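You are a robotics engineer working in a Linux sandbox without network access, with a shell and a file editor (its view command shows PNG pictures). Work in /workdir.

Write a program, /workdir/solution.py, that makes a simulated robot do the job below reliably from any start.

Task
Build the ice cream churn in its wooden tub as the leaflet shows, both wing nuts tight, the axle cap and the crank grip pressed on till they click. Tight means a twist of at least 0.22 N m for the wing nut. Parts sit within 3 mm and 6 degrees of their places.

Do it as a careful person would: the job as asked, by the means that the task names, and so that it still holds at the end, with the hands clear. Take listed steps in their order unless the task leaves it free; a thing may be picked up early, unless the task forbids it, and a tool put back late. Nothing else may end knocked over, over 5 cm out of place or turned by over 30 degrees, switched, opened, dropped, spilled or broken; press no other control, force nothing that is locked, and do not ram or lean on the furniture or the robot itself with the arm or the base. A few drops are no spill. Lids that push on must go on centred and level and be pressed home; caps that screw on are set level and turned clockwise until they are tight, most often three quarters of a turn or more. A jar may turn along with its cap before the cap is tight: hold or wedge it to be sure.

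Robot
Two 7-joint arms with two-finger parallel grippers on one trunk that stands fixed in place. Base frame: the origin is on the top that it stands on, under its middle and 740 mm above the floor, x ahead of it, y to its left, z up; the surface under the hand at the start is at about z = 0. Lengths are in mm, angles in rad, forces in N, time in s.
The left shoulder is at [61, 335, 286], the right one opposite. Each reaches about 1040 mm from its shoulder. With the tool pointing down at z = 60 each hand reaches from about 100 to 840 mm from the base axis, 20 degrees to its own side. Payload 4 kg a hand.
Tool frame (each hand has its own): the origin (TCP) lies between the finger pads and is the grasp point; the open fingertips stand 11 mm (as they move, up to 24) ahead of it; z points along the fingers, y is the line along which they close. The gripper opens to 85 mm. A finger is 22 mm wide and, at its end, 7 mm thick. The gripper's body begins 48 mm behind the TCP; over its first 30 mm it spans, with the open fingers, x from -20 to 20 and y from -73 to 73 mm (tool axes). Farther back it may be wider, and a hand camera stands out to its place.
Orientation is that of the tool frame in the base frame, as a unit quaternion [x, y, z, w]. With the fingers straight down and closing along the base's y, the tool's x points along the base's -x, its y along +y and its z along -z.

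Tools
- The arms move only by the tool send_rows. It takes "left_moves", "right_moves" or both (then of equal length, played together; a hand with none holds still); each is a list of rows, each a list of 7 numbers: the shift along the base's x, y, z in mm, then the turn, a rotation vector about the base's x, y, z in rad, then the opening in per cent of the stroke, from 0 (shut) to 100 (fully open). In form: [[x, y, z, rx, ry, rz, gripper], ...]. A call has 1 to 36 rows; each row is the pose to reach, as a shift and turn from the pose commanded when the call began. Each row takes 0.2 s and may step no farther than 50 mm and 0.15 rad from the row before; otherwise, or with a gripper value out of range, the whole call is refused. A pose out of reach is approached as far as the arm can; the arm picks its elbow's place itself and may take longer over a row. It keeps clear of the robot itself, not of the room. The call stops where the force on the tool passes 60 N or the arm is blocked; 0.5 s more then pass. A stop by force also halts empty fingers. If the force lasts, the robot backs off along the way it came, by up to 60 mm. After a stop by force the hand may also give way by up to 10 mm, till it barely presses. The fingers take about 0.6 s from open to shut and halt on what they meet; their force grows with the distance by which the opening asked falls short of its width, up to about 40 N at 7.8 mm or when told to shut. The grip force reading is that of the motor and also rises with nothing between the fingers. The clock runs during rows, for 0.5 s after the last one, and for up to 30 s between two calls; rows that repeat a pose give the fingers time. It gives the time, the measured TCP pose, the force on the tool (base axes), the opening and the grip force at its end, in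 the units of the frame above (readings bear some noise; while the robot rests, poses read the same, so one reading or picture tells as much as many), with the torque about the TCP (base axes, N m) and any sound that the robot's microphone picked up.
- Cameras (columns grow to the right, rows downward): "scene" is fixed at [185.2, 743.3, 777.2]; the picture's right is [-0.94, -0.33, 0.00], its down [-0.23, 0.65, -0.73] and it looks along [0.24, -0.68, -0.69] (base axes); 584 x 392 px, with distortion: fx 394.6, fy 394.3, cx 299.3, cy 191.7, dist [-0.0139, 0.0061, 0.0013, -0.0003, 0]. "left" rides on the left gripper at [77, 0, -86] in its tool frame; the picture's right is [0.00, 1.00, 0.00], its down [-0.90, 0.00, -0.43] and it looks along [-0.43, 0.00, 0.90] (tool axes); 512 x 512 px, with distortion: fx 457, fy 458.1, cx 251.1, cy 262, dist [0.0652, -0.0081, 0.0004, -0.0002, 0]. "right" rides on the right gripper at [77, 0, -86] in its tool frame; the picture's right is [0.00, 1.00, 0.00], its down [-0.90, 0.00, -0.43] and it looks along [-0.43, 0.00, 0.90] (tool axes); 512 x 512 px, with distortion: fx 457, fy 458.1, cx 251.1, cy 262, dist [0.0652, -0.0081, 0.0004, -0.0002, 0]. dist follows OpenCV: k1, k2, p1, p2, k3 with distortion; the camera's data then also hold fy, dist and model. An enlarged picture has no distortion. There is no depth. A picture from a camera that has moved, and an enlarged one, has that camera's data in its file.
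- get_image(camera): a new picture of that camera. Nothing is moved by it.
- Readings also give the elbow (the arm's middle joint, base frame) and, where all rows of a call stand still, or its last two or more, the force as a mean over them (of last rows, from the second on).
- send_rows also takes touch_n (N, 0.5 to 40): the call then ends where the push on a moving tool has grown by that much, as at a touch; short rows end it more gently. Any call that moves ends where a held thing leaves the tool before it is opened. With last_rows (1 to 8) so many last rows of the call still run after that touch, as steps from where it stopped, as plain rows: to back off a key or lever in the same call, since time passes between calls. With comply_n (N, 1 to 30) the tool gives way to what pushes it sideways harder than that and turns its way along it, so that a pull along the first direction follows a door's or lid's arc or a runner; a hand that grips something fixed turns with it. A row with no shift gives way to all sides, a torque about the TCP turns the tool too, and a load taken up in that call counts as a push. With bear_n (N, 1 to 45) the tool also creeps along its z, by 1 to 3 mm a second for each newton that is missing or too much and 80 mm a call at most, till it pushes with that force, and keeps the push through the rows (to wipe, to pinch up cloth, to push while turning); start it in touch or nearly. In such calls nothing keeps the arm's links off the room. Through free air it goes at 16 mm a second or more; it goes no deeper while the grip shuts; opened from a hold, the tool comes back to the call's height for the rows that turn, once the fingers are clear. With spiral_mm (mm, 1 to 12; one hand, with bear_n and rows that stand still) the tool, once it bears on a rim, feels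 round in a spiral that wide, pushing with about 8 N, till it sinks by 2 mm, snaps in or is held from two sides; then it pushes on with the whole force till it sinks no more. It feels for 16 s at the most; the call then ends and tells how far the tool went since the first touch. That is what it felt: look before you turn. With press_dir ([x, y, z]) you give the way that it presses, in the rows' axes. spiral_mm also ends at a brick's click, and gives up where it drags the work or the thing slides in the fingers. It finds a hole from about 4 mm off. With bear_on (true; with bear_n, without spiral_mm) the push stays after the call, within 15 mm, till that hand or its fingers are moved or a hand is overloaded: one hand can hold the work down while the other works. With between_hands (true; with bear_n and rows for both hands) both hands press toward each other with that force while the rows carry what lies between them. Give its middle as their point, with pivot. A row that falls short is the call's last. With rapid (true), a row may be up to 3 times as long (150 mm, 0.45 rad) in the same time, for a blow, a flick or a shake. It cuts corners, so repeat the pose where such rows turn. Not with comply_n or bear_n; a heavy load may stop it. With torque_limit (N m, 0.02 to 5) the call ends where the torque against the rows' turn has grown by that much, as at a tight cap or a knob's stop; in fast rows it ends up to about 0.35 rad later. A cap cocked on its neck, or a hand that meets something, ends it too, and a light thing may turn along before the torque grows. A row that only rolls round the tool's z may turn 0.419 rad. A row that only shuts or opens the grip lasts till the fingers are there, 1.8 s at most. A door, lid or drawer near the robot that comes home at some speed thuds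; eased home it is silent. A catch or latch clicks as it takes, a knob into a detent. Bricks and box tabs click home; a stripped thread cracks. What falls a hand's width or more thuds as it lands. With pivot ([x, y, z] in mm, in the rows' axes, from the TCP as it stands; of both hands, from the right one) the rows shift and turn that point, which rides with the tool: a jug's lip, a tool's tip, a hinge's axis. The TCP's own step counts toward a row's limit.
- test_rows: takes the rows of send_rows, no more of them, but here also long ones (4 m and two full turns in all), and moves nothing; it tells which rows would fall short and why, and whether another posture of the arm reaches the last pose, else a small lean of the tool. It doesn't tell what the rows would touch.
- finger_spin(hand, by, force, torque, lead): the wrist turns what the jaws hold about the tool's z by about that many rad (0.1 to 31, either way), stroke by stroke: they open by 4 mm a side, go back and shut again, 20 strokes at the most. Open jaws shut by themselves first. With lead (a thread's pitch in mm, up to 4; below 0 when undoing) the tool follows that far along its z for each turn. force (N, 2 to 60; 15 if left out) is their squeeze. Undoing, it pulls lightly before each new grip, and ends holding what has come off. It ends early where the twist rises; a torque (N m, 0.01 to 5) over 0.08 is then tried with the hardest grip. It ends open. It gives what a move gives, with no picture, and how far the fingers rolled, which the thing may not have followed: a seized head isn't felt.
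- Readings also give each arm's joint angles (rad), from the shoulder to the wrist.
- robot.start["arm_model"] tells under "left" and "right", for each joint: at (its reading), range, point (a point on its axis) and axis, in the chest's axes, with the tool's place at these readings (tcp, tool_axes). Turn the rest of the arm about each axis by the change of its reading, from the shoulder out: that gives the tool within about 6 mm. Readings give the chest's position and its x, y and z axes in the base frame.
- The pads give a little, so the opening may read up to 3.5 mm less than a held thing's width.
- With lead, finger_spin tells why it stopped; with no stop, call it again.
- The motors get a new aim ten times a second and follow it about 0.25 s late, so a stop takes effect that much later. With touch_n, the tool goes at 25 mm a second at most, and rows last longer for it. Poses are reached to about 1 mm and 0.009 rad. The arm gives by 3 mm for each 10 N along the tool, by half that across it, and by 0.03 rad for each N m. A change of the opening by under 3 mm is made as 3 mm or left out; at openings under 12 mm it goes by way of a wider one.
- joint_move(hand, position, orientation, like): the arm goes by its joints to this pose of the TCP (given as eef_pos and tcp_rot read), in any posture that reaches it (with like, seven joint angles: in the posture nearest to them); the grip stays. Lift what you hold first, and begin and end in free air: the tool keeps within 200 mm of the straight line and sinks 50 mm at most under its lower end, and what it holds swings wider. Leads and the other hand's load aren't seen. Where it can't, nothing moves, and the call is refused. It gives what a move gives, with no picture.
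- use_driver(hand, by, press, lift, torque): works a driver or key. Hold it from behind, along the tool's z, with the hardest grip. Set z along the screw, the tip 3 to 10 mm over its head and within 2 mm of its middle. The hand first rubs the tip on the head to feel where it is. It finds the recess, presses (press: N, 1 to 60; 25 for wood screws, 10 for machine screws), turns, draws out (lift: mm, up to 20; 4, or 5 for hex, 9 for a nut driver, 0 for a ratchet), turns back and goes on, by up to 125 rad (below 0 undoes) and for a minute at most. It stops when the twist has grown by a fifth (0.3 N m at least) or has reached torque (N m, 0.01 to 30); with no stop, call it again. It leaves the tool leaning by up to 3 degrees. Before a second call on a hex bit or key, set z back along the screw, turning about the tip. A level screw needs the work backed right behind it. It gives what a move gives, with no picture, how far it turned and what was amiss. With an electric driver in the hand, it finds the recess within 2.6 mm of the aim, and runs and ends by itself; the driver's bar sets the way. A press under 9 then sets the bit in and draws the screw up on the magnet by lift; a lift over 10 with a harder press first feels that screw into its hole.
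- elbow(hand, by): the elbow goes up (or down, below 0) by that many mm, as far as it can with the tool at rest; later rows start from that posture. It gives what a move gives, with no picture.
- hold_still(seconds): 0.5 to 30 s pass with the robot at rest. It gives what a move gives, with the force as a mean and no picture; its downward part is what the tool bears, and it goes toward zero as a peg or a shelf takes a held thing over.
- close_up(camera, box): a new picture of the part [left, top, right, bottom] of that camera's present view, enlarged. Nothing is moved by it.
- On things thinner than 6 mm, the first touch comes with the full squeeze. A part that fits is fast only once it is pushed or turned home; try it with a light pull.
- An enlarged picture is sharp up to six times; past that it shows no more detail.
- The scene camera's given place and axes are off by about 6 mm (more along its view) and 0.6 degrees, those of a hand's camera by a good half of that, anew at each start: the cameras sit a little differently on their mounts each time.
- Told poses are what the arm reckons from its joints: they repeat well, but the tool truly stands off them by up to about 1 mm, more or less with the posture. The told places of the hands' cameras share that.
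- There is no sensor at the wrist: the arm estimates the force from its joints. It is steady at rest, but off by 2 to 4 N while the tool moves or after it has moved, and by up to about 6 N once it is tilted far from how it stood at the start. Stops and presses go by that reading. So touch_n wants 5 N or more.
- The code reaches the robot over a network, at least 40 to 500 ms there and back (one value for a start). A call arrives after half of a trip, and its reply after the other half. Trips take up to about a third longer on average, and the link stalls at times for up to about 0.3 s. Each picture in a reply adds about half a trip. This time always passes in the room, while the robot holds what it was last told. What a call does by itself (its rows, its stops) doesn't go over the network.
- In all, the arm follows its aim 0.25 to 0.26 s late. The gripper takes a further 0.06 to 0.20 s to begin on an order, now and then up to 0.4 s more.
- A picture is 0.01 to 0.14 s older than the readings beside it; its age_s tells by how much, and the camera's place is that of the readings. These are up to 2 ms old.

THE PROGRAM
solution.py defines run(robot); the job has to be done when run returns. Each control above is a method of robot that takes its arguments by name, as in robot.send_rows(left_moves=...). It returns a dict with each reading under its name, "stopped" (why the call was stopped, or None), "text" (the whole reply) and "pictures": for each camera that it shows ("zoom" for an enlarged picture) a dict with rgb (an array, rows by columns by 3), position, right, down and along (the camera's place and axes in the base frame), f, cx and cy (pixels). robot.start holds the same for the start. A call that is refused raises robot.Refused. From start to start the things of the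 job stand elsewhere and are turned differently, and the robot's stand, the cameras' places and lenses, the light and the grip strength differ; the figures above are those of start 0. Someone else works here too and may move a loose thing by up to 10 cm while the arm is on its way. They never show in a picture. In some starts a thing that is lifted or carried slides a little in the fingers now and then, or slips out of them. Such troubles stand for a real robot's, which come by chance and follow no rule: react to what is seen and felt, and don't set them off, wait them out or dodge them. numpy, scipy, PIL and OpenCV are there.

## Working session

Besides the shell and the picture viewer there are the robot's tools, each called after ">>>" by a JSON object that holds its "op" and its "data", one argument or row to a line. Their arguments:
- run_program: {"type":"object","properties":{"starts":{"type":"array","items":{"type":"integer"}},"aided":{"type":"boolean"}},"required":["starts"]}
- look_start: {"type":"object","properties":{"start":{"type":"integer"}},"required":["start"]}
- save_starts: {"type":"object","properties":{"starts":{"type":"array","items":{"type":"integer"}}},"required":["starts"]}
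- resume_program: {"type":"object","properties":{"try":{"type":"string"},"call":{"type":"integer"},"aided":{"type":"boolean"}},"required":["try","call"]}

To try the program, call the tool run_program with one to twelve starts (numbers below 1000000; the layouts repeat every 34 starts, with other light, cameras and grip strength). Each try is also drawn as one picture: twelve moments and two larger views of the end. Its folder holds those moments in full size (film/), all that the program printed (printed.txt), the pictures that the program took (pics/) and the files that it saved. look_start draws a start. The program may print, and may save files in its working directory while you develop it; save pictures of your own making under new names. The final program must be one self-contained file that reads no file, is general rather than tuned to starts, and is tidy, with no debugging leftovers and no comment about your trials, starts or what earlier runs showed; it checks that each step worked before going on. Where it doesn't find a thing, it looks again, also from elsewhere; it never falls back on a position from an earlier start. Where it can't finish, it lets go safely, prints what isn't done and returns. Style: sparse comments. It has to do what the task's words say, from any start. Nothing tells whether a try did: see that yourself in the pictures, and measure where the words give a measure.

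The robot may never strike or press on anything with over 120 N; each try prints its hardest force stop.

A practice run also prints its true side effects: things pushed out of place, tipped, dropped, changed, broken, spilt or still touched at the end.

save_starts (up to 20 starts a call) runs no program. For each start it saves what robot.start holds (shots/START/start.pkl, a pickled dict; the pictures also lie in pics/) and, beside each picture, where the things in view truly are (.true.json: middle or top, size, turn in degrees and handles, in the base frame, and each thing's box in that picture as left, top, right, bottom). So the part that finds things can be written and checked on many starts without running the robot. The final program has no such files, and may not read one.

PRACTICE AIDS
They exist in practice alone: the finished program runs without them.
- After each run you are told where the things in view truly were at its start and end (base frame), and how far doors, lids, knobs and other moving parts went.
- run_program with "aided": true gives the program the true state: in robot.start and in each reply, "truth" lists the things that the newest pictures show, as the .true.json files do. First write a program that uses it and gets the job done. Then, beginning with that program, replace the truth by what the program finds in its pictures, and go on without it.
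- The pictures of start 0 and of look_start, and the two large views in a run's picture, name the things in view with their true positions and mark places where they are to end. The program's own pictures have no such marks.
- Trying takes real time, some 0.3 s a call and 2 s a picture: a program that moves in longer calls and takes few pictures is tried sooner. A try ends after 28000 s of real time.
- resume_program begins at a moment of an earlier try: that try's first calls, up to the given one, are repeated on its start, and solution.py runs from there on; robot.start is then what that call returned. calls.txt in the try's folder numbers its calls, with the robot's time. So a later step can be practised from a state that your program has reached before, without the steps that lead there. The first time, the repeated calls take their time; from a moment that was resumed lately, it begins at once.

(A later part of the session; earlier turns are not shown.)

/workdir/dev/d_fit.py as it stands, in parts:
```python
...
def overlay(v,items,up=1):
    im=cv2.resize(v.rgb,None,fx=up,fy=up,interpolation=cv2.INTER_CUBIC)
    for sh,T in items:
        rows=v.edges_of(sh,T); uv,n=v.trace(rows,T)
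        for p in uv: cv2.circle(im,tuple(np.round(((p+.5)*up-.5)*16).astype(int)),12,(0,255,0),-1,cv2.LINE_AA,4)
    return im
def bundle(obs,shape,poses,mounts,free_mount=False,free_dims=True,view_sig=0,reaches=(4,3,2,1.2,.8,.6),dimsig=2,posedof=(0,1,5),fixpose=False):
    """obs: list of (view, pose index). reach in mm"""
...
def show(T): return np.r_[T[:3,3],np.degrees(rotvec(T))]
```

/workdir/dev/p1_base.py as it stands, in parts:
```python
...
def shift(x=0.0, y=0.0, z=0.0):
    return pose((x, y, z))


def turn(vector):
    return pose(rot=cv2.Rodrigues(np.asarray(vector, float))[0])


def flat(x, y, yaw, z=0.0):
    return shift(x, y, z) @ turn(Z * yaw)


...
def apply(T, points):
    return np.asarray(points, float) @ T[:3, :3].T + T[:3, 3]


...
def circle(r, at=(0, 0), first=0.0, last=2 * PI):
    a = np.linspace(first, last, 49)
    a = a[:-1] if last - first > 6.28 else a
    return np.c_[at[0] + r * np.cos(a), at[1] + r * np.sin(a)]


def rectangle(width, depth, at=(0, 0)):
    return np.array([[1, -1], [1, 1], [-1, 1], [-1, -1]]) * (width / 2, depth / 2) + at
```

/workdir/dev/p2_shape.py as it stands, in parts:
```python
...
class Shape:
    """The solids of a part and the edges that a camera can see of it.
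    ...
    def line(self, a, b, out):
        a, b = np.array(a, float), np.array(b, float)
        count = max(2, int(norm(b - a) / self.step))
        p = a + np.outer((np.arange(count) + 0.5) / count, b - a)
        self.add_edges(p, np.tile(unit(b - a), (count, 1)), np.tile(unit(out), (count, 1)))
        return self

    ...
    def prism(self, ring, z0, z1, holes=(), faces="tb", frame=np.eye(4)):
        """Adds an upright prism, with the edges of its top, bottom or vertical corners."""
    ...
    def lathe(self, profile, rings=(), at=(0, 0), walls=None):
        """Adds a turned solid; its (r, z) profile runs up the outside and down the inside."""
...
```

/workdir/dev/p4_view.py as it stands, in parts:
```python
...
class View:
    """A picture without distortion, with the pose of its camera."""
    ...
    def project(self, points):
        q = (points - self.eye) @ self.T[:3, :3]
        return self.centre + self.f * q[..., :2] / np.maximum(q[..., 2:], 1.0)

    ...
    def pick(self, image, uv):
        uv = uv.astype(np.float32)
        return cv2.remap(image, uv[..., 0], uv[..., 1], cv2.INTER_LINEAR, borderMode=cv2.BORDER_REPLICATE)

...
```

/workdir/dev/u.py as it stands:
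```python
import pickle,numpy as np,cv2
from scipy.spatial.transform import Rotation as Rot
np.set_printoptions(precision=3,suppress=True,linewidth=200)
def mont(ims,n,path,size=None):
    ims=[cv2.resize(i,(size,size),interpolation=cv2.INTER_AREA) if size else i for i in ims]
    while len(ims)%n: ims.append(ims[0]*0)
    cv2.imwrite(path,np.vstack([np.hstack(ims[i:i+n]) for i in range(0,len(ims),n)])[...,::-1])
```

```bash
cd /workdir
cat > dev/p3_parts.py <<'E'

def cogs(teeth, root, tip):
    tooth = [(root, -2.0), (tip - 2.7, -2.0), (tip, -0.8), (tip, 0.8), (tip - 2.7, 2.0), (root, 2.0)]
    return np.concatenate([np.array(tooth) @ turn(Z * 2 * PI * k / teeth)[:2, :2].T for k in range(teeth)])


def rounded(width, depth, r):
    middles = rectangle(width - 2 * r, depth - 2 * r)
    return np.concatenate([circle(r, m, (k - 1) * PI / 2, k * PI / 2)[::12] for k, m in enumerate(middles)])


def make_block():
    s = Shape(2.5).prism(rounded(48, 22, 2.5), 0, 125)
    for p in rectangle(47, 21):
        s.line((*p, 3), (*p, 122), (*np.sign(p), 0))
    return s.lathe([(0, 125), (7, 125), (7, 130.3), (6.3, 131), (0, 131)], rings=(2,))


def make_can():
    return Shape(3.0).lathe([(0, 0), (46, 0), (46, 128), (44.8, 128), (44.8, 2), (0, 2)], rings=(1, 2, 3))


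def make_paddle():
    s = Shape(2.0).prism(rectangle(7, 7), 161, 171, faces="tv")
    s.lathe([(0, 10), (5, 10), (5, 161), (0, 161)], rings=(2,))
    s.prism(rectangle(80, 6), 0, 7, faces="t").prism(rectangle(5, 80), 0, 6, faces="t")
    for side in (1, -1):
        s.prism(rectangle(5, 5, (37.5 * side, 0)), 7, 100, faces="tv")
    return s


def make_cover():
    profile = [(41, 0), (44, 0), (44, 6), (49, 6), (49, 9), (14, 9), (14, 21), (6, 21), (6, 6), (41, 6)]
    return Shape(2.0).lathe(profile, rings=(3,4, 5,6, 7), walls=(5,))


def make_bridge():
    half = np.r_[circle(15, (48, 0), 1.2, PI - 1.2)[::8], circle(17, (0, 0), 0.97, PI - 0.97)[::4]]
    back = (half * (1, -1))[::-1]
    ring = np.r_[circle(14, (112, 0), -PI / 2, PI / 2)[::2], half, circle(14, (-112, 0), PI / 2, 1.5 * PI)[::2], back]
    s = Shape(2.5).prism(ring, 0, 10, [circle(4.7, (112, 0)), circle(4.7, (-112, 0)), circle(8.5)])
    s.lathe([(0, 10), (10, 10), (10, 18), (0, 18)], rings=(2,), at=(48, 0))
    return s.lathe([(0, 18), (5, 18), (5, 50), (4, 51), (0, 51)], rings=(3,), at=(48, 0))


def make_nut():
    s = Shape(1.0).lathe([(4.2, 0), (8, 0), (8, 10), (4.2, 10)], rings=(0, 1, 2, 3))
    wing = np.array([(7, 2), (17, 8), (19, 18), (13, 18), (7, 10)], float)
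    for side in (0, PI):
        s.prism(wing, -2, 2, faces="tbv", frame=turn(Z * side) @ turn(X * PI / 2))
    return s


def make_bush():
    return Shape(1.0).lathe([(5.4, 0), (8, 0), (8, 10), (12.5, 10), (12.5, 18), (5.4, 18)], rings=(0, 1, 3, 4, 5))


def make_small_gear():
    return Shape(1.2).prism(cogs(12, 14.2, 20.5), 0, 10, [rectangle(8, 8)])


def make_large_gear():
    s = Shape(1.5).prism(cogs(20, 26.2, 32.5), 0, 10)
    s.lathe([(5.5, 10), (15, 10), (15, 14), (5.5, 14)], rings=(2,))
    return s.prism(rectangle(18, 18), 14, 22, [circle(5.5)], "tv")


def make_crank():
    ring = np.r_[circle(12, (60, 0), -1.47, 1.47)[::2], circle(18, (0, 0), 1.47, 2 * PI - 1.47)[::2]]
    s = Shape(1.5).prism(ring, 0, 8, [rectangle(19, 19)])
    return s.lathe([(0, 8), (4, 8), (4, 29), (3, 30), (0, 30)], rings=(3,), at=(60, 0))


def make_cap():
    return Shape(1.0).lathe([(5, 0), (11, 0), (11, 14), (9, 16), (0, 16), (0, 12), (5, 12)], rings=(1, 2,3))


def make_grip():
    profile = [(4.3, 0), (10, 0), (9, 8), (10.5, 18), (13.5, 28), (12, 35), (6, 40), (0, 40), (0, 22), (4.3, 22)]
    return Shape(1.2).lathe(profile, rings=(0, 1, 6))


def make_tub():
    s = Shape(2.5)
    s.lathe([(0, 0), (90, 0), (93, 114), (85, 114), (82, 12), (0, 12)], walls=())
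    s.lathe([(51.4, 12), (51.4, 22), (48, 22), (46.8, 20.3), (46.8, 12)], rings=(1, 3), walls=())
    for side in (1, -1):
        at = (0, 66 * side)
        s.prism(rectangle(56.4, 29, at), 12, 74.9, [rectangle(50.6, 24.3, at)], "t")
        at = (112 * side, 0)
        s.prism(rectangle(32, 26, (108 * side, 0)), 108, 120, faces="")
        s.lathe([(0, 120), (9, 120), (9, 159), (8, 160), (0, 160)], rings=(2,), at=at)
        s.lathe([(0, 160), (4, 160), (4, 178.5), (3, 180), (0, 180)], rings=(3,), at=at, walls=(1,))
    return s

E
cat > dev/t.py <<'E'
exec(open('dev/d_fit.py').read())
L=pickle.load(open('runs/006_start0/log.pkl','rb'))
mounts=pickle.load(open('dev/mount0b.pkl','rb'))
d=np.radians
def off(x,y,yaw,dx): return flat(x,y,d(yaw))@shift(dx)
J={'block':([(0,0),(1,0),(2,1),(3,1),(4,1)],[flat(344,179,d(-44)),flat(521,70,d(139))]),
'can':([(5,0),(6,0),(7,0)],[flat(574,232,0)]),'cover':([(8,0),(9,0),(10,0)],[flat(497,381,0)]),
'bush':([(11,0),(12,0)],[flat(310,238,0)]),'small_gear':([(13,0),(14,0)],[flat(160,89,d(-150))]),
'nut':([(15,0),(17,0),(18,1),(19,1),(20,1)],[flat(412,230,d(-136)),flat(551,-16,d(139))]),
'paddle':([(25,0),(26,0),(27,0)],[flat(353,-324,d(41))]),'bridge':([(28,0),(29,0),(26,0),(25,0)],[flat(397,-189,d(-164))]),
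'large_gear':([(30,0),(31,0)],[flat(124,-125,d(83))]),'crank':([(32,0),(33,0),(34,0)],[off(670,-255,-89,-27)]),
'cap':([(35,0),(36,0)],[flat(165,-213,0)]),'grip':([(37,0),(38,0)],[flat(259,-310,d(-33),12)@turn(Y*d(84))@shift(z=-20)])}
ims=[]
for name in sys.argv[1:]:
    idx,poses=J[name]; sh=globals()['make_'+name]()
    obs=[(View(L[i]['zoom'],hand=L[i]['hand']),k) for i,k in idx]
    print('==',name)
    pd=(0,1,2,3,4) if name=='grip' else (0,1,5)
    bundle(obs,sh,poses,mounts,False,False,.3,reaches=(4,3,2,1.5,1),posedof=pd)
    bundle(obs,sh,poses,mounts,False,True,.15,reaches=(1.5,1.2,1,.8,.6,.5),dimsig=.5,posedof=pd)
    print([show(p) for p in poses])
    ims+=[overlay(v,[(sh,poses[k])]) for v,k in obs[:2]]
mont(ims,4,'pics/m.png',480)
E
python3 dev/t.py bush small_gear large_gear crank cap cover
```

```text
== bush
mad 0.07316696372559237
 g0 lo[-5.4 -5.4  0. ] hi[5.4 5.4 0. ] n=32 w=1.00 dout=-0.12 dz=0.00 mad=0.02
 g1 lo[-8. -8.  0.] hi[8. 8. 0.] n=27 w=0.95 dout=-0.32 dz=0.30 mad=0.08
 g2 lo[-12.5 -12.5  10. ] hi[12.5 12.5 10. ] n=54 w=0.92 dout=0.05 dz=-0.16 mad=0.06
 g3 lo[-12.5 -12.5  18. ] hi[12.5 12.5 18. ] n=152 w=0.95 dout=-0.06 dz=-0.29 mad=0.03
 g4 lo[-5.4 -5.4 18. ] hi[ 5.4  5.4 18. ] n=64 w=1.00 dout=0.04 dz=-0.17 mad=0.08
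 g5 lo[ 0.2 -8.   0.5] hi[0.2 8.  9.5] n=4 w=0.94 dout=0.02 dz=-0.00 mad=0.19
 g6 lo[  0.5 -12.5  10.5] hi[ 0.5 12.5 17.5] n=16 w=0.98 dout=-0.11 dz=0.00 mad=0.03
mad 0.037517802482696525
[array([311.82, 236.75,  -0.  ,  -0.  ,  -0.  ,  -0.59])]
== small_gear
mad 0.15366850827224127
 g0 lo[-20.5 -20.5   0. ] hi[20.5 20.5  0. ] n=170 w=0.98 dout=0.35 dz=0.28 mad=0.06
 g1 lo[-4. -4.  0.] hi[4. 4. 0.] n=24 w=1.00 dout=0.06 dz=-0.00 mad=0.04
 g2 lo[-20.5 -20.5  10. ] hi[20.5 20.5 10. ] n=360 w=0.98 dout=0.02 dz=-0.42 mad=0.10
 g3 lo[-4. -4. 10.] hi[ 4.  4. 10.] n=48 w=1.00 dout=0.11 dz=-0.24 mad=0.06
mad 0.06872989092788281
[array([ 161.21,   88.24,   -0.  ,    0.  ,    0.  , -149.83])]
== large_gear
mad 0.17686911523075705
 g0 lo[-32.5 -32.5   0. ] hi[32.5 32.5  0. ] n=180 w=0.43 dout=-0.16 dz=0.16 mad=0.18
 g1 lo[-32.5 -32.5  10. ] hi[32.5 32.5 10. ] n=504 w=0.55 dout=0.09 dz=-0.08 mad=0.15
 g2 lo[-14.9 -14.9  14. ] hi[14.9 14.9 14. ] n=105 w=0.71 dout=0.02 dz=0.09 mad=0.06
 g3 lo[  0.7 -15.   10.7] hi[ 0.7 15.  13.3] n=6 w=0.54 dout=-0.04 dz=0.00 mad=0.10
 g4 lo[-9. -9. 22.] hi[ 9.  9. 22.] n=96 w=0.77 dout=-0.22 dz=-0.03 mad=0.07
 g5 lo[-5.4 -5.4 22. ] hi[ 5.4  5.4 22. ] n=40 w=0.99 dout=-0.16 dz=-0.25 mad=0.09
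 g6 lo[ 9.  -9.  14.8] hi[ 9.  -9.  21.2] n=5 w=0.97 dout=-0.26 dz=-0.00 mad=0.19
 g8 lo[-9.   9.  14.8] hi[-9.   9.  21.2] n=5 w=0.73 dout=-0.08 dz=0.00 mad=0.37
 g9 lo[-9.  -9.  14.8] hi[-9.  -9.  21.2] n=5 w=0.87 dout=0.01 dz=0.00 mad=0.02
mad 0.13079061288785537
[array([ 124.29, -124.07,   -0.  ,   -0.  ,    0.  ,   82.7 ])]
== crank
mad 0.1375504566185064
 g0 lo[-18. -18.   0.] hi[72. 18.  0.] n=193 w=0.94 dout=-0.10 dz=0.66 mad=0.06
 g1 lo[-9.5 -9.5  0. ] hi[9.5 9.5 0. ] n=60 w=0.93 dout=-0.25 dz=0.35 mad=0.15
 g2 lo[-18. -18.   8.] hi[72. 18.  8.] n=377 w=0.81 dout=-0.22 dz=0.67 mad=0.10
 g3 lo[-9.5 -9.5  8. ] hi[9.5 9.5 8. ] n=144 w=0.96 dout=-0.06 dz=0.46 mad=0.12
 g4 lo[57.1 -2.9 30. ] hi[62.9  2.9 30. ] n=32 w=0.39 dout=0.15 dz=-0.01 mad=0.22
 g5 lo[60.1 -4.   8.8] hi[60.1  4.  28.2] n=56 w=0.53 dout=-0.51 dz=0.00 mad=0.26
mad 0.09618685173374675
[array([ 669.5 , -227.49,    0.  ,   -0.  ,   -0.  ,  -87.84])]
== cap
mad 0.19393407283189495
 g0 lo[-11. -11.   0.] hi[11. 11.  0.] n=36 w=0.99 dout=-0.10 dz=0.18 mad=0.03
 g1 lo[-11. -11.  14.] hi[11. 11. 14.] n=130 w=0.94 dout=-0.15 dz=-0.17 mad=0.06
 g2 lo[-9. -9. 16.] hi[ 9.  9. 16.] n=112 w=0.78 dout=0.31 dz=-0.02 mad=0.17
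 g3 lo[  0.4 -11.    0.5] hi[ 0.4 11.  13.5] n=28 w=0.99 dout=-0.10 dz=-0.00 mad=0.04
 g4 lo[ -2.7 -10.3  14.3] hi[-2.3 10.3 15.7] n=6 w=1.00 dout=-0.13 dz=-0.13 mad=0.05
mad 0.06919049671281816
[array([ 164.81, -212.32,   -0.  ,   -0.  ,    0.  ,    4.99])]
== cover
mad 0.08831005394637385
 g0 lo[-48.9 -48.9   6. ] hi[48.9 48.9  6. ] n=146 w=0.61 dout=0.06 dz=-0.28 mad=0.14
 g1 lo[-48.9 -48.9   9. ] hi[48.9 48.9  9. ] n=456 w=0.62 dout=0.06 dz=-0.24 mad=0.14
 g2 lo[-13.9 -13.9   9. ] hi[13.9 13.9  9. ] n=42 w=0.56 dout=-0.03 dz=-0.07 mad=0.10
 g3 lo[-13.9 -13.9  21. ] hi[13.9 13.9 21. ] n=120 w=0.58 dout=-0.37 dz=-0.54 mad=0.13
 g4 lo[-5.9 -5.9 21. ] hi[ 5.9  5.9 21. ] n=48 w=0.67 dout=-0.11 dz=-0.05 mad=0.07
 g5 lo[  0.7 -14.   10. ] hi[ 0.7 14.  20. ] n=24 w=0.54 dout=-0.18 dz=0.00 mad=0.18
mad 0.13015842589986076
[array([498.61, 379.73,   0.  ,  -0.  ,  -0.  ,   2.  ])]
```

View /workdir/pics/m.png

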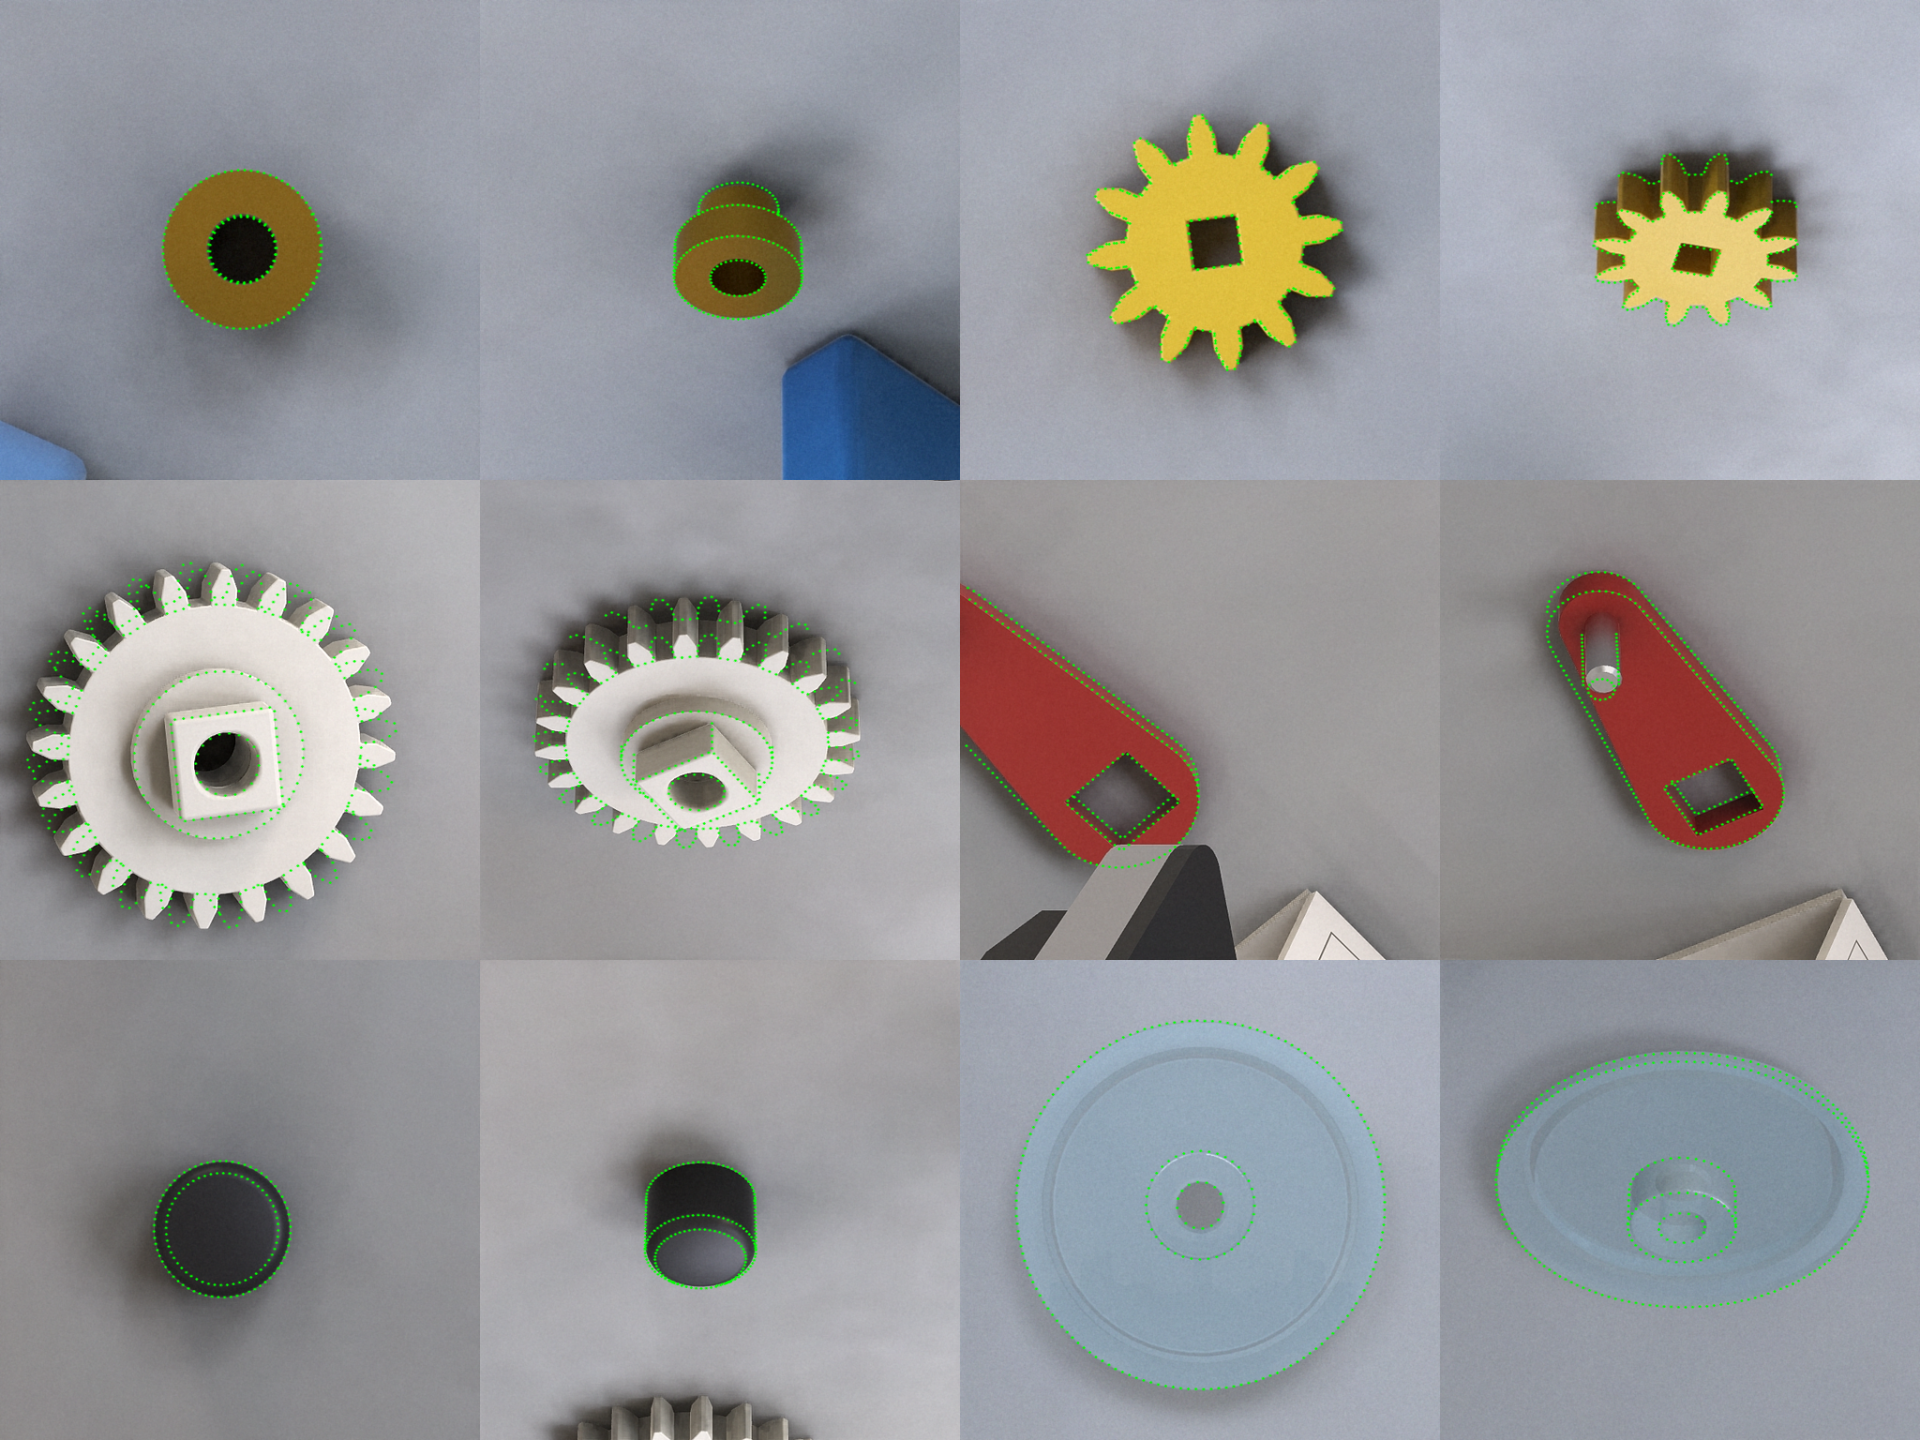

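```bash
cd /workdir; python3 - <<'E'
s=open('dev/p3_parts.py').read()
s=s.replace("def cogs(teeth, root, tip):","def cogs(teeth, root, tip, phase=0.0):").replace("2 * PI * k / teeth","2 * PI * (k + phase) / teeth").replace("cogs(20, 26.2, 32.5)","cogs(20, 26.2, 32.5, 0.5)")
s=s.replace("circle(12, (60, 0), -1.47, 1.47)[::2], circle(18, (0, 0), 1.47, 2 * PI - 1.47)","circle(10, (62, 0), -1.44, 1.44)[::2], circle(18, (0, 0), 1.44, 2 * PI - 1.44)").replace("at=(60, 0)","at=(62, 0)")
open('dev/p3_parts.py','w').write(s)
E
python3 dev/t.py large_gear crank nut bridge paddle grip > /tmp/o; python3 dev/t.py block can >> /tmp/o;  python3 dev/t.py crank nut bridge paddle grip block >/dev/null; cut -c1-120 /tmp/o | grep -v "n=[0-9] "
```

```text
== large_gear
mad 0.11866926292412679
 g0 lo[-32.2 -32.2   0. ] hi[32.2 32.2  0. ] n=175 w=0.95 dout=0.05 dz=0.27 mad=0.09
 g1 lo[-32.2 -32.2  10. ] hi[32.2 32.2 10. ] n=503 w=0.99 dout=-0.02 dz=-0.12 mad=0.09
 g2 lo[-14.9 -14.9  14. ] hi[14.9 14.9 14. ] n=105 w=0.70 dout=0.02 dz=0.06 mad=0.04
 g4 lo[-9. -9. 22.] hi[ 9.  9. 22.] n=96 w=0.77 dout=-0.20 dz=-0.06 mad=0.07
 g5 lo[-5.4 -5.4 22. ] hi[ 5.4  5.4 22. ] n=40 w=0.99 dout=-0.15 dz=-0.27 mad=0.08
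mad 0.07797598152406575
[array([ 124.29, -124.03,    0.  ,   -0.  ,   -0.  ,   82.74])]
== crank
mad 0.0970253060381954
 g0 lo[-18.  -17.9   0. ] hi[72. 18.  0.] n=193 w=0.96 dout=-0.08 dz=0.65 mad=0.05
 g1 lo[-9.5 -9.5  0. ] hi[9.5 9.5 0. ] n=60 w=0.93 dout=-0.16 dz=0.58 mad=0.11
 g2 lo[-18.  -17.9   8. ] hi[72. 18.  8.] n=380 w=0.94 dout=-0.17 dz=0.77 mad=0.04
 g3 lo[-9.5 -9.5  8. ] hi[9.5 9.5 8. ] n=144 w=0.96 dout=-0.06 dz=0.51 mad=0.04
 g4 lo[59.1 -2.9 30. ] hi[64.9  2.9 30. ] n=32 w=0.87 dout=0.78 dz=-0.31 mad=0.15
 g5 lo[62.1 -4.   8.8] hi[62.1  4.  28.2] n=56 w=0.96 dout=-0.01 dz=-0.00 mad=0.08
mad 0.04890434494506081
[array([ 669.48, -227.56,    0.  ,   -0.  ,   -0.  ,  -89.42])]
== nut
mad 0.15341689388867394
 g0 lo[-4.2 -4.2  0. ] hi[4.2 4.2 0. ] n=34 w=1.00 dout=-0.12 dz=0.07 mad=0.02
 g1 lo[-8. -8.  0.] hi[8. 8. 0.] n=94 w=0.64 dout=0.08 dz=-0.16 mad=0.09
 g2 lo[-8. -8. 10.] hi[ 8.  8. 10.] n=217 w=0.87 dout=0.03 dz=0.70 mad=0.06
 g3 lo[-4.2 -4.2 10. ] hi[ 4.2  4.2 10. ] n=120 w=1.00 dout=-0.03 dz=0.71 mad=0.06
 g4 lo[ 0.2 -8.   0.5] hi[0.2 8.  9.5] n=52 w=0.85 dout=-0.14 dz=0.00 mad=0.18
 g5 lo[7.  2.  2.3] hi[18.9  2.  18. ] n=121 w=0.76 dout=0.08 dz=-0.41 mad=0.24
 g6 lo[ 7.  -2.   2.3] hi[18.9 -2.  18. ] n=150 w=0.82 dout=0.52 dz=-0.27 mad=0.17
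 g8 lo[17.  -1.5  8. ] hi[17.   1.5  8. ] n=13 w=0.74 dout=0.12 dz=-0.07 mad=0.20
 g9 lo[19.  -1.5 18. ] hi[19.   1.5 18. ] n=20 w=0.70 dout=-0.15 dz=0.00 mad=0.15
 g10 lo[13.  -1.5 18. ] hi[13.   1.5 18. ] n=20 w=0.50 dout=0.06 dz=0.06 mad=0.22
 g11 lo[ 7.  -1.5 10. ] hi[ 7.   1.5 10. ] n=20 w=0.80 dout=0.28 dz=0.01 mad=0.23
 g12 lo[-18.9  -2.    2.3] hi[-7. -2. 18.] n=150 w=0.75 dout=0.24 dz=-0.59 mad=0.12
 g13 lo[-18.9   2.    2.3] hi[-7.  2. 18.] n=122 w=0.64 dout=-0.12 dz=-0.44 mad=0.16
 g16 lo[-19.   -1.5  18. ] hi[-19.    1.5  18. ] n=20 w=0.41 dout=-0.08 dz=-0.02 mad=0.44
 g17 lo[-13.   -1.5  18. ] hi[-13.    1.5  18. ] n=20 w=0.35 dout=-0.01 dz=-0.00 mad=0.15
 g18 lo[-7.  -1.5 10. ] hi[-7.   1.5 10. ] n=20 w=0.91 dout=0.04 dz=0.02 mad=0.15
mad 0.11911518203430276
[array([ 413.41,  229.4 ,    0.  ,   -0.  ,    0.  , -135.51]), array([552.11, -17.22,   0.  ,  -0.  ,   0.  , 139.11])]
== bridge
mad 0.46568321448575245
 g0 lo[-126.  -17.    0.] hi[126.  17.   0.] n=296 w=0.81 dout=1.57 dz=0.23 mad=0.20
 g1 lo[107.4  -4.6   0. ] hi[116.6   4.6   0. ] n=15 w=1.00 dout=-0.03 dz=0.00 mad=0.13
 g3 lo[-8.4 -8.4  0. ] hi[8.4 8.4 0. ] n=36 w=0.95 dout=0.04 dz=0.09 mad=0.09
 g4 lo[-126.  -17.   10.] hi[126.  17.  10.] n=736 w=0.82 dout=1.95 dz=0.33 mad=0.09
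 g5 lo[107.4  -4.6  10. ] hi[116.6   4.6  10. ] n=64 w=1.00 dout=0.14 dz=0.37 mad=0.09
 g6 lo[-116.6   -4.6   10. ] hi[-107.4    4.6   10. ] n=48 w=1.00 dout=0.19 dz=0.34 mad=0.08
 g7 lo[-8.4 -8.4 10. ] hi[ 8.4  8.4 10. ] n=73 w=0.89 dout=0.22 dz=0.32 mad=0.10
 g8 lo[38.1 -9.9 18. ] hi[57.9  9.9 18. ] n=85 w=0.85 dout=0.55 dz=0.03 mad=0.33
 g9 lo[ 48.4 -10.   11.3] hi[48.4 10.  16.7] n=12 w=0.82 dout=0.07 dz=-0.00 mad=0.48
 g10 lo[44.1 -3.9 51. ] hi[51.9  3.9 51. ] n=60 w=0.94 dout=0.52 dz=-0.10 mad=0.43
 g11 lo[48.1 -5.  19.2] hi[48.1  5.  48.8] n=52 w=0.98 dout=-0.29 dz=-0.00 mad=0.26
mad 0.11849935864886386
[array([ 397.08, -189.14,    0.  ,    0.  ,    0.  , -164.48])]
== paddle
mad 0.22372998263129784
 g0 lo[ -3.5  -3.5 171. ] hi[  3.5   3.5 171. ] n=48 w=0.96 dout=0.04 dz=0.20 mad=0.18
 g1 lo[  3.5  -3.5 162. ] hi[  3.5  -3.5 170. ] n=10 w=0.74 dout=-0.19 dz=0.00 mad=0.35
 g3 lo[ -3.5   3.5 162. ] hi[ -3.5   3.5 170. ] n=10 w=0.97 dout=-0.24 dz=0.00 mad=0.12
 g5 lo[ -4.9  -4.9 161. ] hi[  4.9   4.9 161. ] n=37 w=0.91 dout=0.03 dz=0.14 mad=0.08
 g6 lo[ 0.1 -5.  11. ] hi[  0.1   5.  160. ] n=304 w=0.79 dout=-0.07 dz=0.00 mad=0.17
 g7 lo[-40.  -3.   7.] hi[40.  3.  7.] n=197 w=0.72 dout=-0.43 dz=0.36 mad=0.16
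 g8 lo[ -2.5 -40.    6. ] hi[ 2.5 40.   6. ] n=204 w=0.81 dout=-0.01 dz=0.93 mad=0.16
 g9 lo[ 35.   -2.5 100. ] hi[ 40.    2.5 100. ] n=48 w=0.57 dout=0.00 dz=0.04 mad=0.42
 g10 lo[40.  -2.5  8. ] hi[40.  -2.5 99. ] n=92 w=0.68 dout=-0.15 dz=-0.00 mad=0.17
 g11 lo[40.   2.5  8. ] hi[40.   2.5 99. ] n=46 w=0.88 dout=-0.31 dz=0.00 mad=0.21
 g12 lo[35.   2.5  8. ] hi[35.   2.5 99. ] n=92 w=0.79 dout=0.62 dz=0.00 mad=0.21
 g13 lo[35.  -2.5  8. ] hi[35.  -2.5 99. ] n=46 w=0.63 dout=-0.11 dz=-0.00 mad=0.25
 g14 lo[-40.   -2.5 100. ] hi[-35.    2.5 100. ] n=48 w=0.68 dout=0.18 dz=0.17 mad=0.42
 g15 lo[-35.   -2.5   8. ] hi[-35.   -2.5  99. ] n=92 w=0.80 dout=-0.18 dz=-0.00 mad=0.37
 g16 lo[-35.    2.5   8. ] hi[-35.    2.5  99. ] n=46 w=0.17 dout=-0.01 dz=0.00 mad=0.90
 g17 lo[-40.    2.5   8. ] hi[-40.    2.5  99. ] n=92 w=0.96 dout=-0.23 dz=0.00 mad=0.05
 g18 lo[-40.   -2.5   8. ] hi[-40.   -2.5  99. ] n=46 w=0.97 dout=0.31 dz=0.00 mad=0.04
mad 0.1680335304309015
[array([ 352.45, -323.66,   -0.  ,    0.  ,   -0.  ,   41.12])]
== grip
mad 0.22676945434439727
 g1 lo[-10. -10.   0.] hi[10. 10.  0.] n=48 w=0.73 dout=-0.04 dz=0.16 mad=0.17
 g2 lo[-6. -6. 40.] hi[ 6.  6. 40.] n=48 w=0.80 dout=-0.01 dz=-0.19 mad=0.10
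 g3 lo[-0.1 -9.9  0.6] hi[-0.1  9.9  7.4] n=28 w=0.48 dout=0.05 dz=0.01 mad=0.21
 g4 lo[  0.7 -10.4   8.6] hi[ 0.8 10.4 17.4] n=32 w=0.46 dout=0.15 dz=-0.02 mad=0.21
 g5 lo[  1.2 -13.2  18.6] hi[ 1.6 13.2 27.4] n=36 w=0.41 dout=-0.11 dz=0.03 mad=0.14
 g6 lo[ -0.1 -13.4  28.6] hi[-0.1 13.4 34.4] n=24 w=0.25 dout=0.12 dz=0.02 mad=0.23
 g7 lo[ -2.5 -11.3  35.4] hi[-1.4 11.3 39.6] n=28 w=0.59 dout=-0.01 dz=-0.01 mad=0.15
mad 0.16470812608370977
[array([ 242.76, -299.2 ,   11.13,   24.96,   84.35,  -26.24])]
== block
mad 0.276430201237329
 g0 lo[-24. -11.   0.] hi[24. 11.  0.] n=107 w=0.57 dout=-0.46 dz=0.21 mad=0.19
 g1 lo[-24. -11. 125.] hi[ 24.  11. 125.] n=245 w=0.63 dout=-0.29 dz=0.27 mad=0.31
 g2 lo[ 23.5 -10.5   4.3] hi[ 23.5 -10.5 120.7] n=47 w=0.70 dout=0.13 dz=0.00 mad=0.35
 g3 lo[23.5 10.5  4.3] hi[ 23.5  10.5 120.7] n=141 w=0.61 dout=0.14 dz=-0.00 mad=0.17
 g4 lo[-23.5  10.5   4.3] hi[-23.5  10.5 120.7] n=94 w=0.82 dout=0.35 dz=-0.00 mad=0.21
 g5 lo[-23.5 -10.5   4.3] hi[-23.5 -10.5 120.7] n=94 w=0.51 dout=-0.04 dz=-0.00 mad=0.15
 g6 lo[ -6.9  -6.9 130.3] hi[  6.9   6.9 130.3] n=71 w=0.81 dout=-0.02 dz=0.04 mad=0.37
 g7 lo[  0.2  -7.  126.3] hi[  0.2   7.  129. ] n=12 w=0.75 dout=-0.26 dz=0.00 mad=0.67
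mad 0.25522229224683085
[array([344.28, 177.55,   0.  ,  -0.  ,   0.  , -43.05]), array([521.52,  70.13,  -0.  ,  -0.  ,   0.  , 139.71])]
== can
mad 0.14236812674599905
 g0 lo[-45.9 -45.9   0. ] hi[45.9 45.9  0. ] n=91 w=0.83 dout=0.11 dz=-0.24 mad=0.16
 g1 lo[-45.9 -45.9 128. ] hi[ 45.9  45.9 128. ] n=288 w=1.00 dout=-1.08 dz=-0.33 mad=0.09
 g2 lo[-44.7 -44.7 128. ] hi[ 44.7  44.7 128. ] n=276 w=1.00 dout=-0.09 dz=-0.33 mad=0.09
 g3 lo[  7.1 -45.5   1.5] hi[  7.1  45.5 126.5] n=172 w=0.83 dout=0.09 dz=-0.00 mad=0.19
mad 0.11707422212112736
[array([575.54, 230.77,   0.  ,  -0.  ,  -0.  ,   1.13])]
```

View /workdir/pics/m.png

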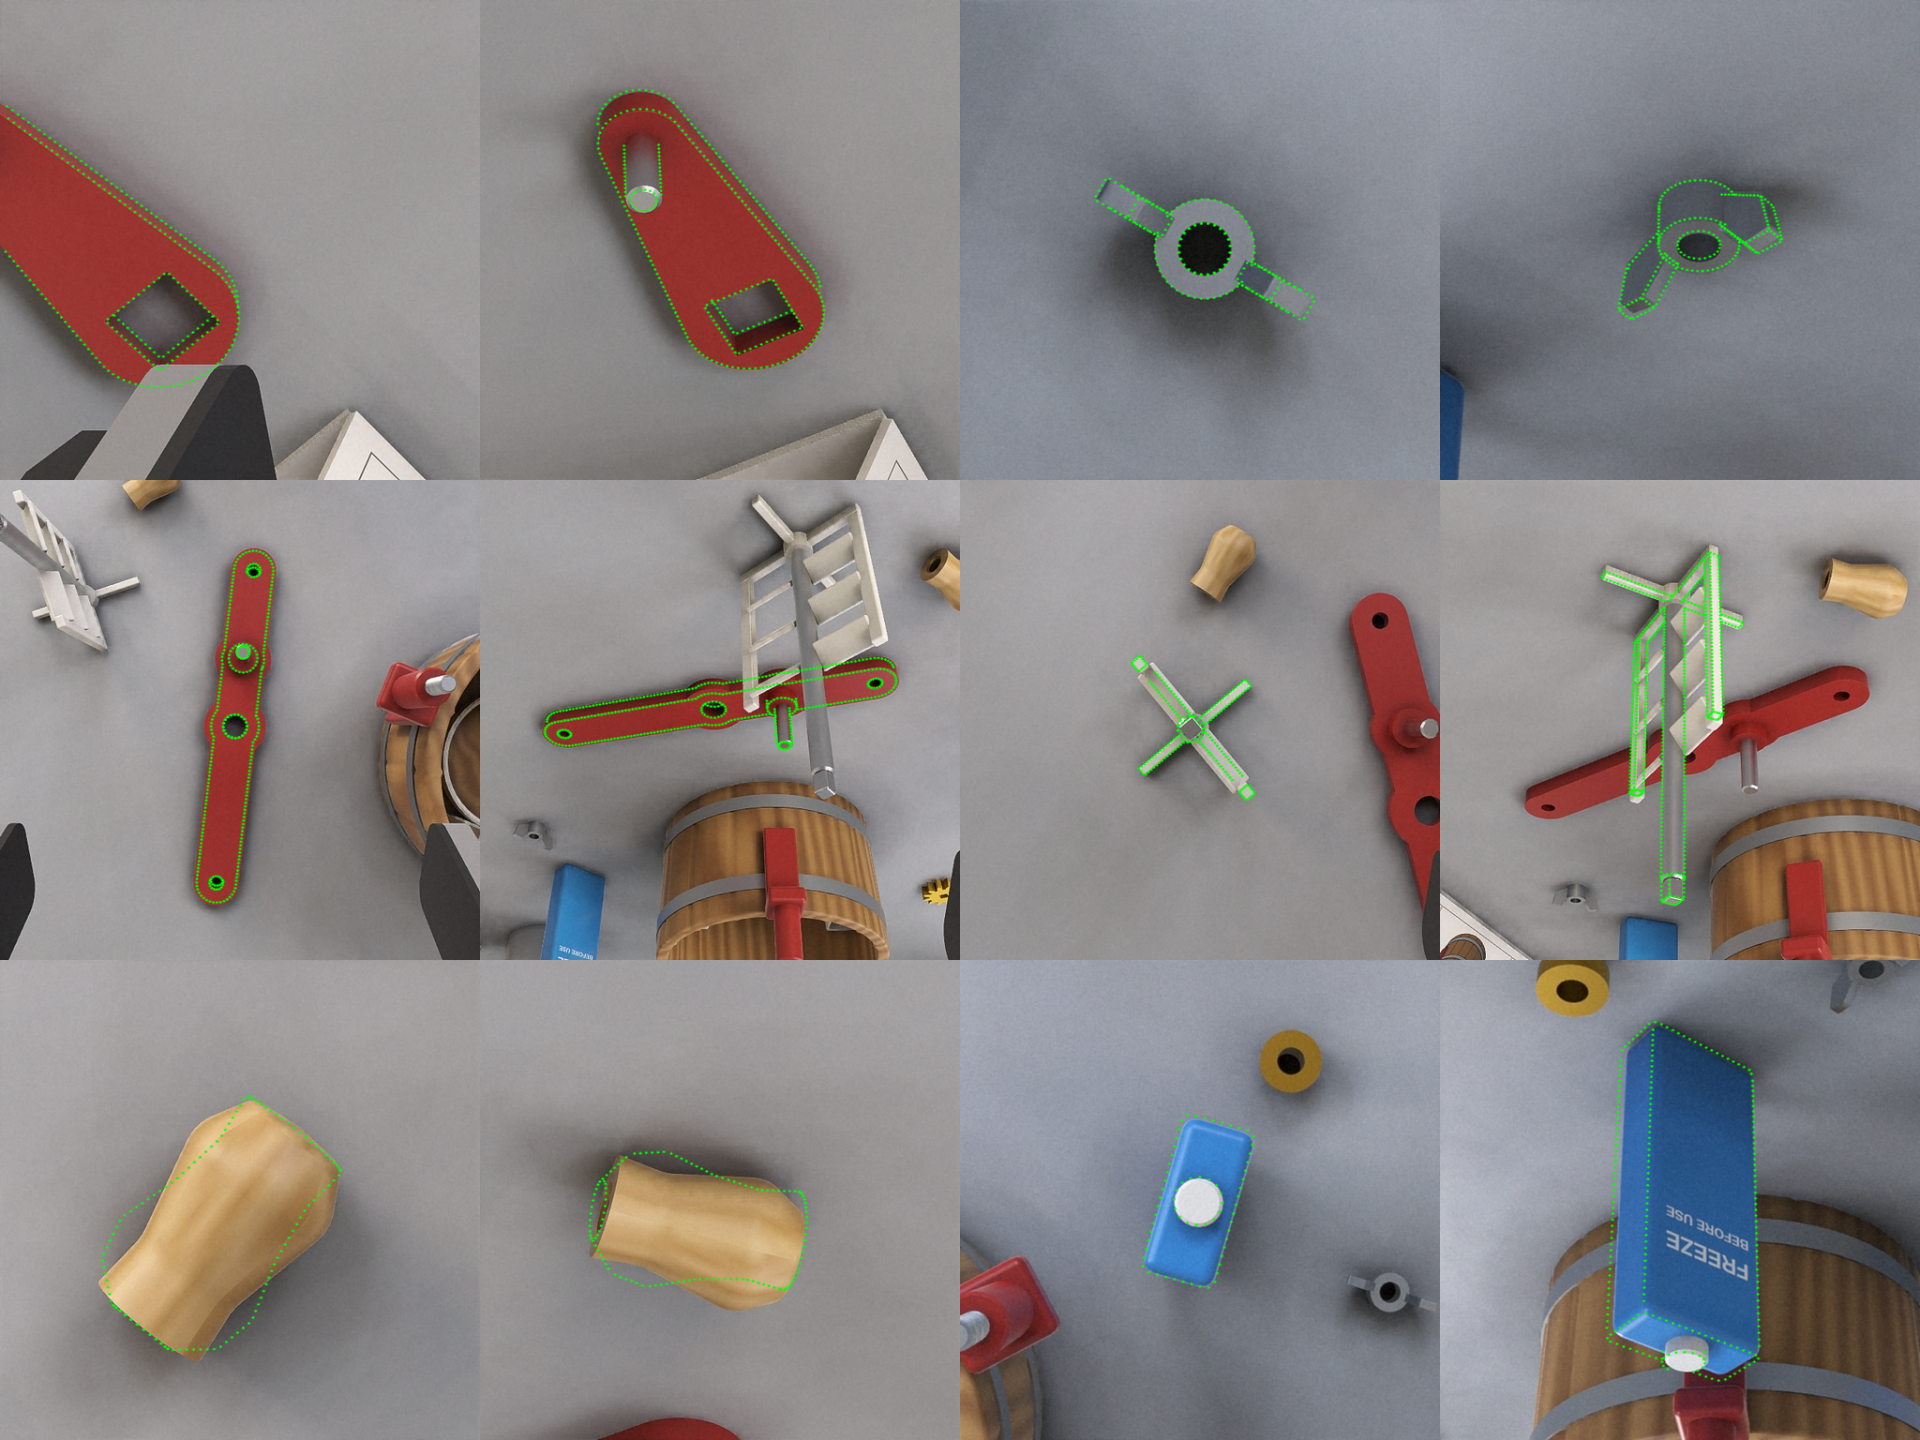

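```bash
cd /workdir; cat > dev/t2.py <<'E'
exec(open('dev/d_fit.py').read())
L=pickle.load(open('runs/006_start0/log.pkl','rb'))
mounts=pickle.load(open('dev/mount0b.pkl','rb'))
d=np.radians
def rect(i,T,xr,yr,k,grid=10):
    v=View(L[i]['zoom'],mounts[L[i]['hand']])
    x,y=np.meshgrid(np.arange(xr[0],xr[1],1/k),np.arange(yr[1],yr[0],-1/k))
    im=v.pick(v.rgb,v.project(apply(T,np.dstack([x,y,0*x]))))
    o=im.copy()
    for gx in range(int(np.ceil(xr[0]/grid))*grid,xr[1],grid):
        cv2.line(o,(int((gx-xr[0])*k),0),(int((gx-xr[0])*k),9999),(0,255,0)); cv2.putText(o,str(gx),(int((gx-xr[0])*k)+1,12),0,.4,(0,0,0))
    for gy in range(int(np.ceil(yr[0]/grid))*grid,yr[1],grid):
        cv2.line(o,(0,int((yr[1]-gy)*k)),(9999,int((yr[1]-gy)*k)),(0,255,0)); cv2.putText(o,str(gy),(0,int((yr[1]-gy)*k)-1),0,.4,(0,0,0))
    return im,(o*.5+im*.5).astype(np.uint8)
im,a=rect(28,flat(397.08,-189.14,d(-164.48),10.3),(-130,130),(-25,25),6)
red=im[...,0].astype(int)-im[...,1]>35
print([(x,round(red[:,int((x+130)*6)].nonzero()[0].max()/6-25,1),round(25-red[:,int((x+130)*6)].nonzero()[0].min()/6,1)) for x in (-124,-120,-116,-110,-80,-40,-14,-10,-5,0,5,10,14,25,35,40,48,55,60,80,110,120,124)])
_,b=rect(37,flat(259,-310.3,d(147))@shift(z=12),(-26,26),(-20,20),10,5)
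P=flat(352.45,-323.66,d(41.12))@turn(X*PI/2)
_,c=rect(27,P,(-52,52),(-10,123),3)
_,e=rect(26,P,(-52,52),(-10,123),3)
row=np.zeros((400,1560,3),np.uint8); row[:,:520]=b; row[:399,520:832]=c[:399,:312]; row[:399,832:1144]=e[:399,:312]
cv2.imwrite('pics/m.png',np.vstack([a[:,:1560],row])[...,::-1])
E
python3 dev/t2.py
```

```text
[(-124, np.float64(10.8), np.float64(11.0)), (-120, np.float64(14.0), np.float64(14.2)), (-116, np.float64(15.7), np.float64(15.8)), (-110, np.float64(16.2), np.float64(16.2)), (-80, np.float64(16.2), np.float64(16.2)), (-40, np.float64(16.3), np.float64(16.3)), (-14, np.float64(17.3), np.float64(17.2)), (-10, np.float64(19.8), np.float64(19.8)), (-5, np.float64(21.7), np.float64(21.7)), (0, np.float64(22.3), np.float64(22.3)), (5, np.float64(21.7), np.float64(21.7)), (10, np.float64(19.8), np.float64(19.8)), (14, np.float64(17.3), np.float64(17.3)), (25, np.float64(16.2), np.float64(16.3)), (35, np.float64(16.2), np.float64(16.2)), (40, np.float64(18.2), np.float64(18.2)), (48, np.float64(20.2), np.float64(20.2)), (55, np.float64(19.2), np.float64(19.2)), (60, np.float64(16.7), np.float64(16.7)), (80, np.float64(16.3), np.float64(16.2)), (110, np.float64(16.5), np.float64(16.2)), (120, np.float64(14.2), np.float64(13.8)), (124, np.float64(11.0), np.float64(10.8))]
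```

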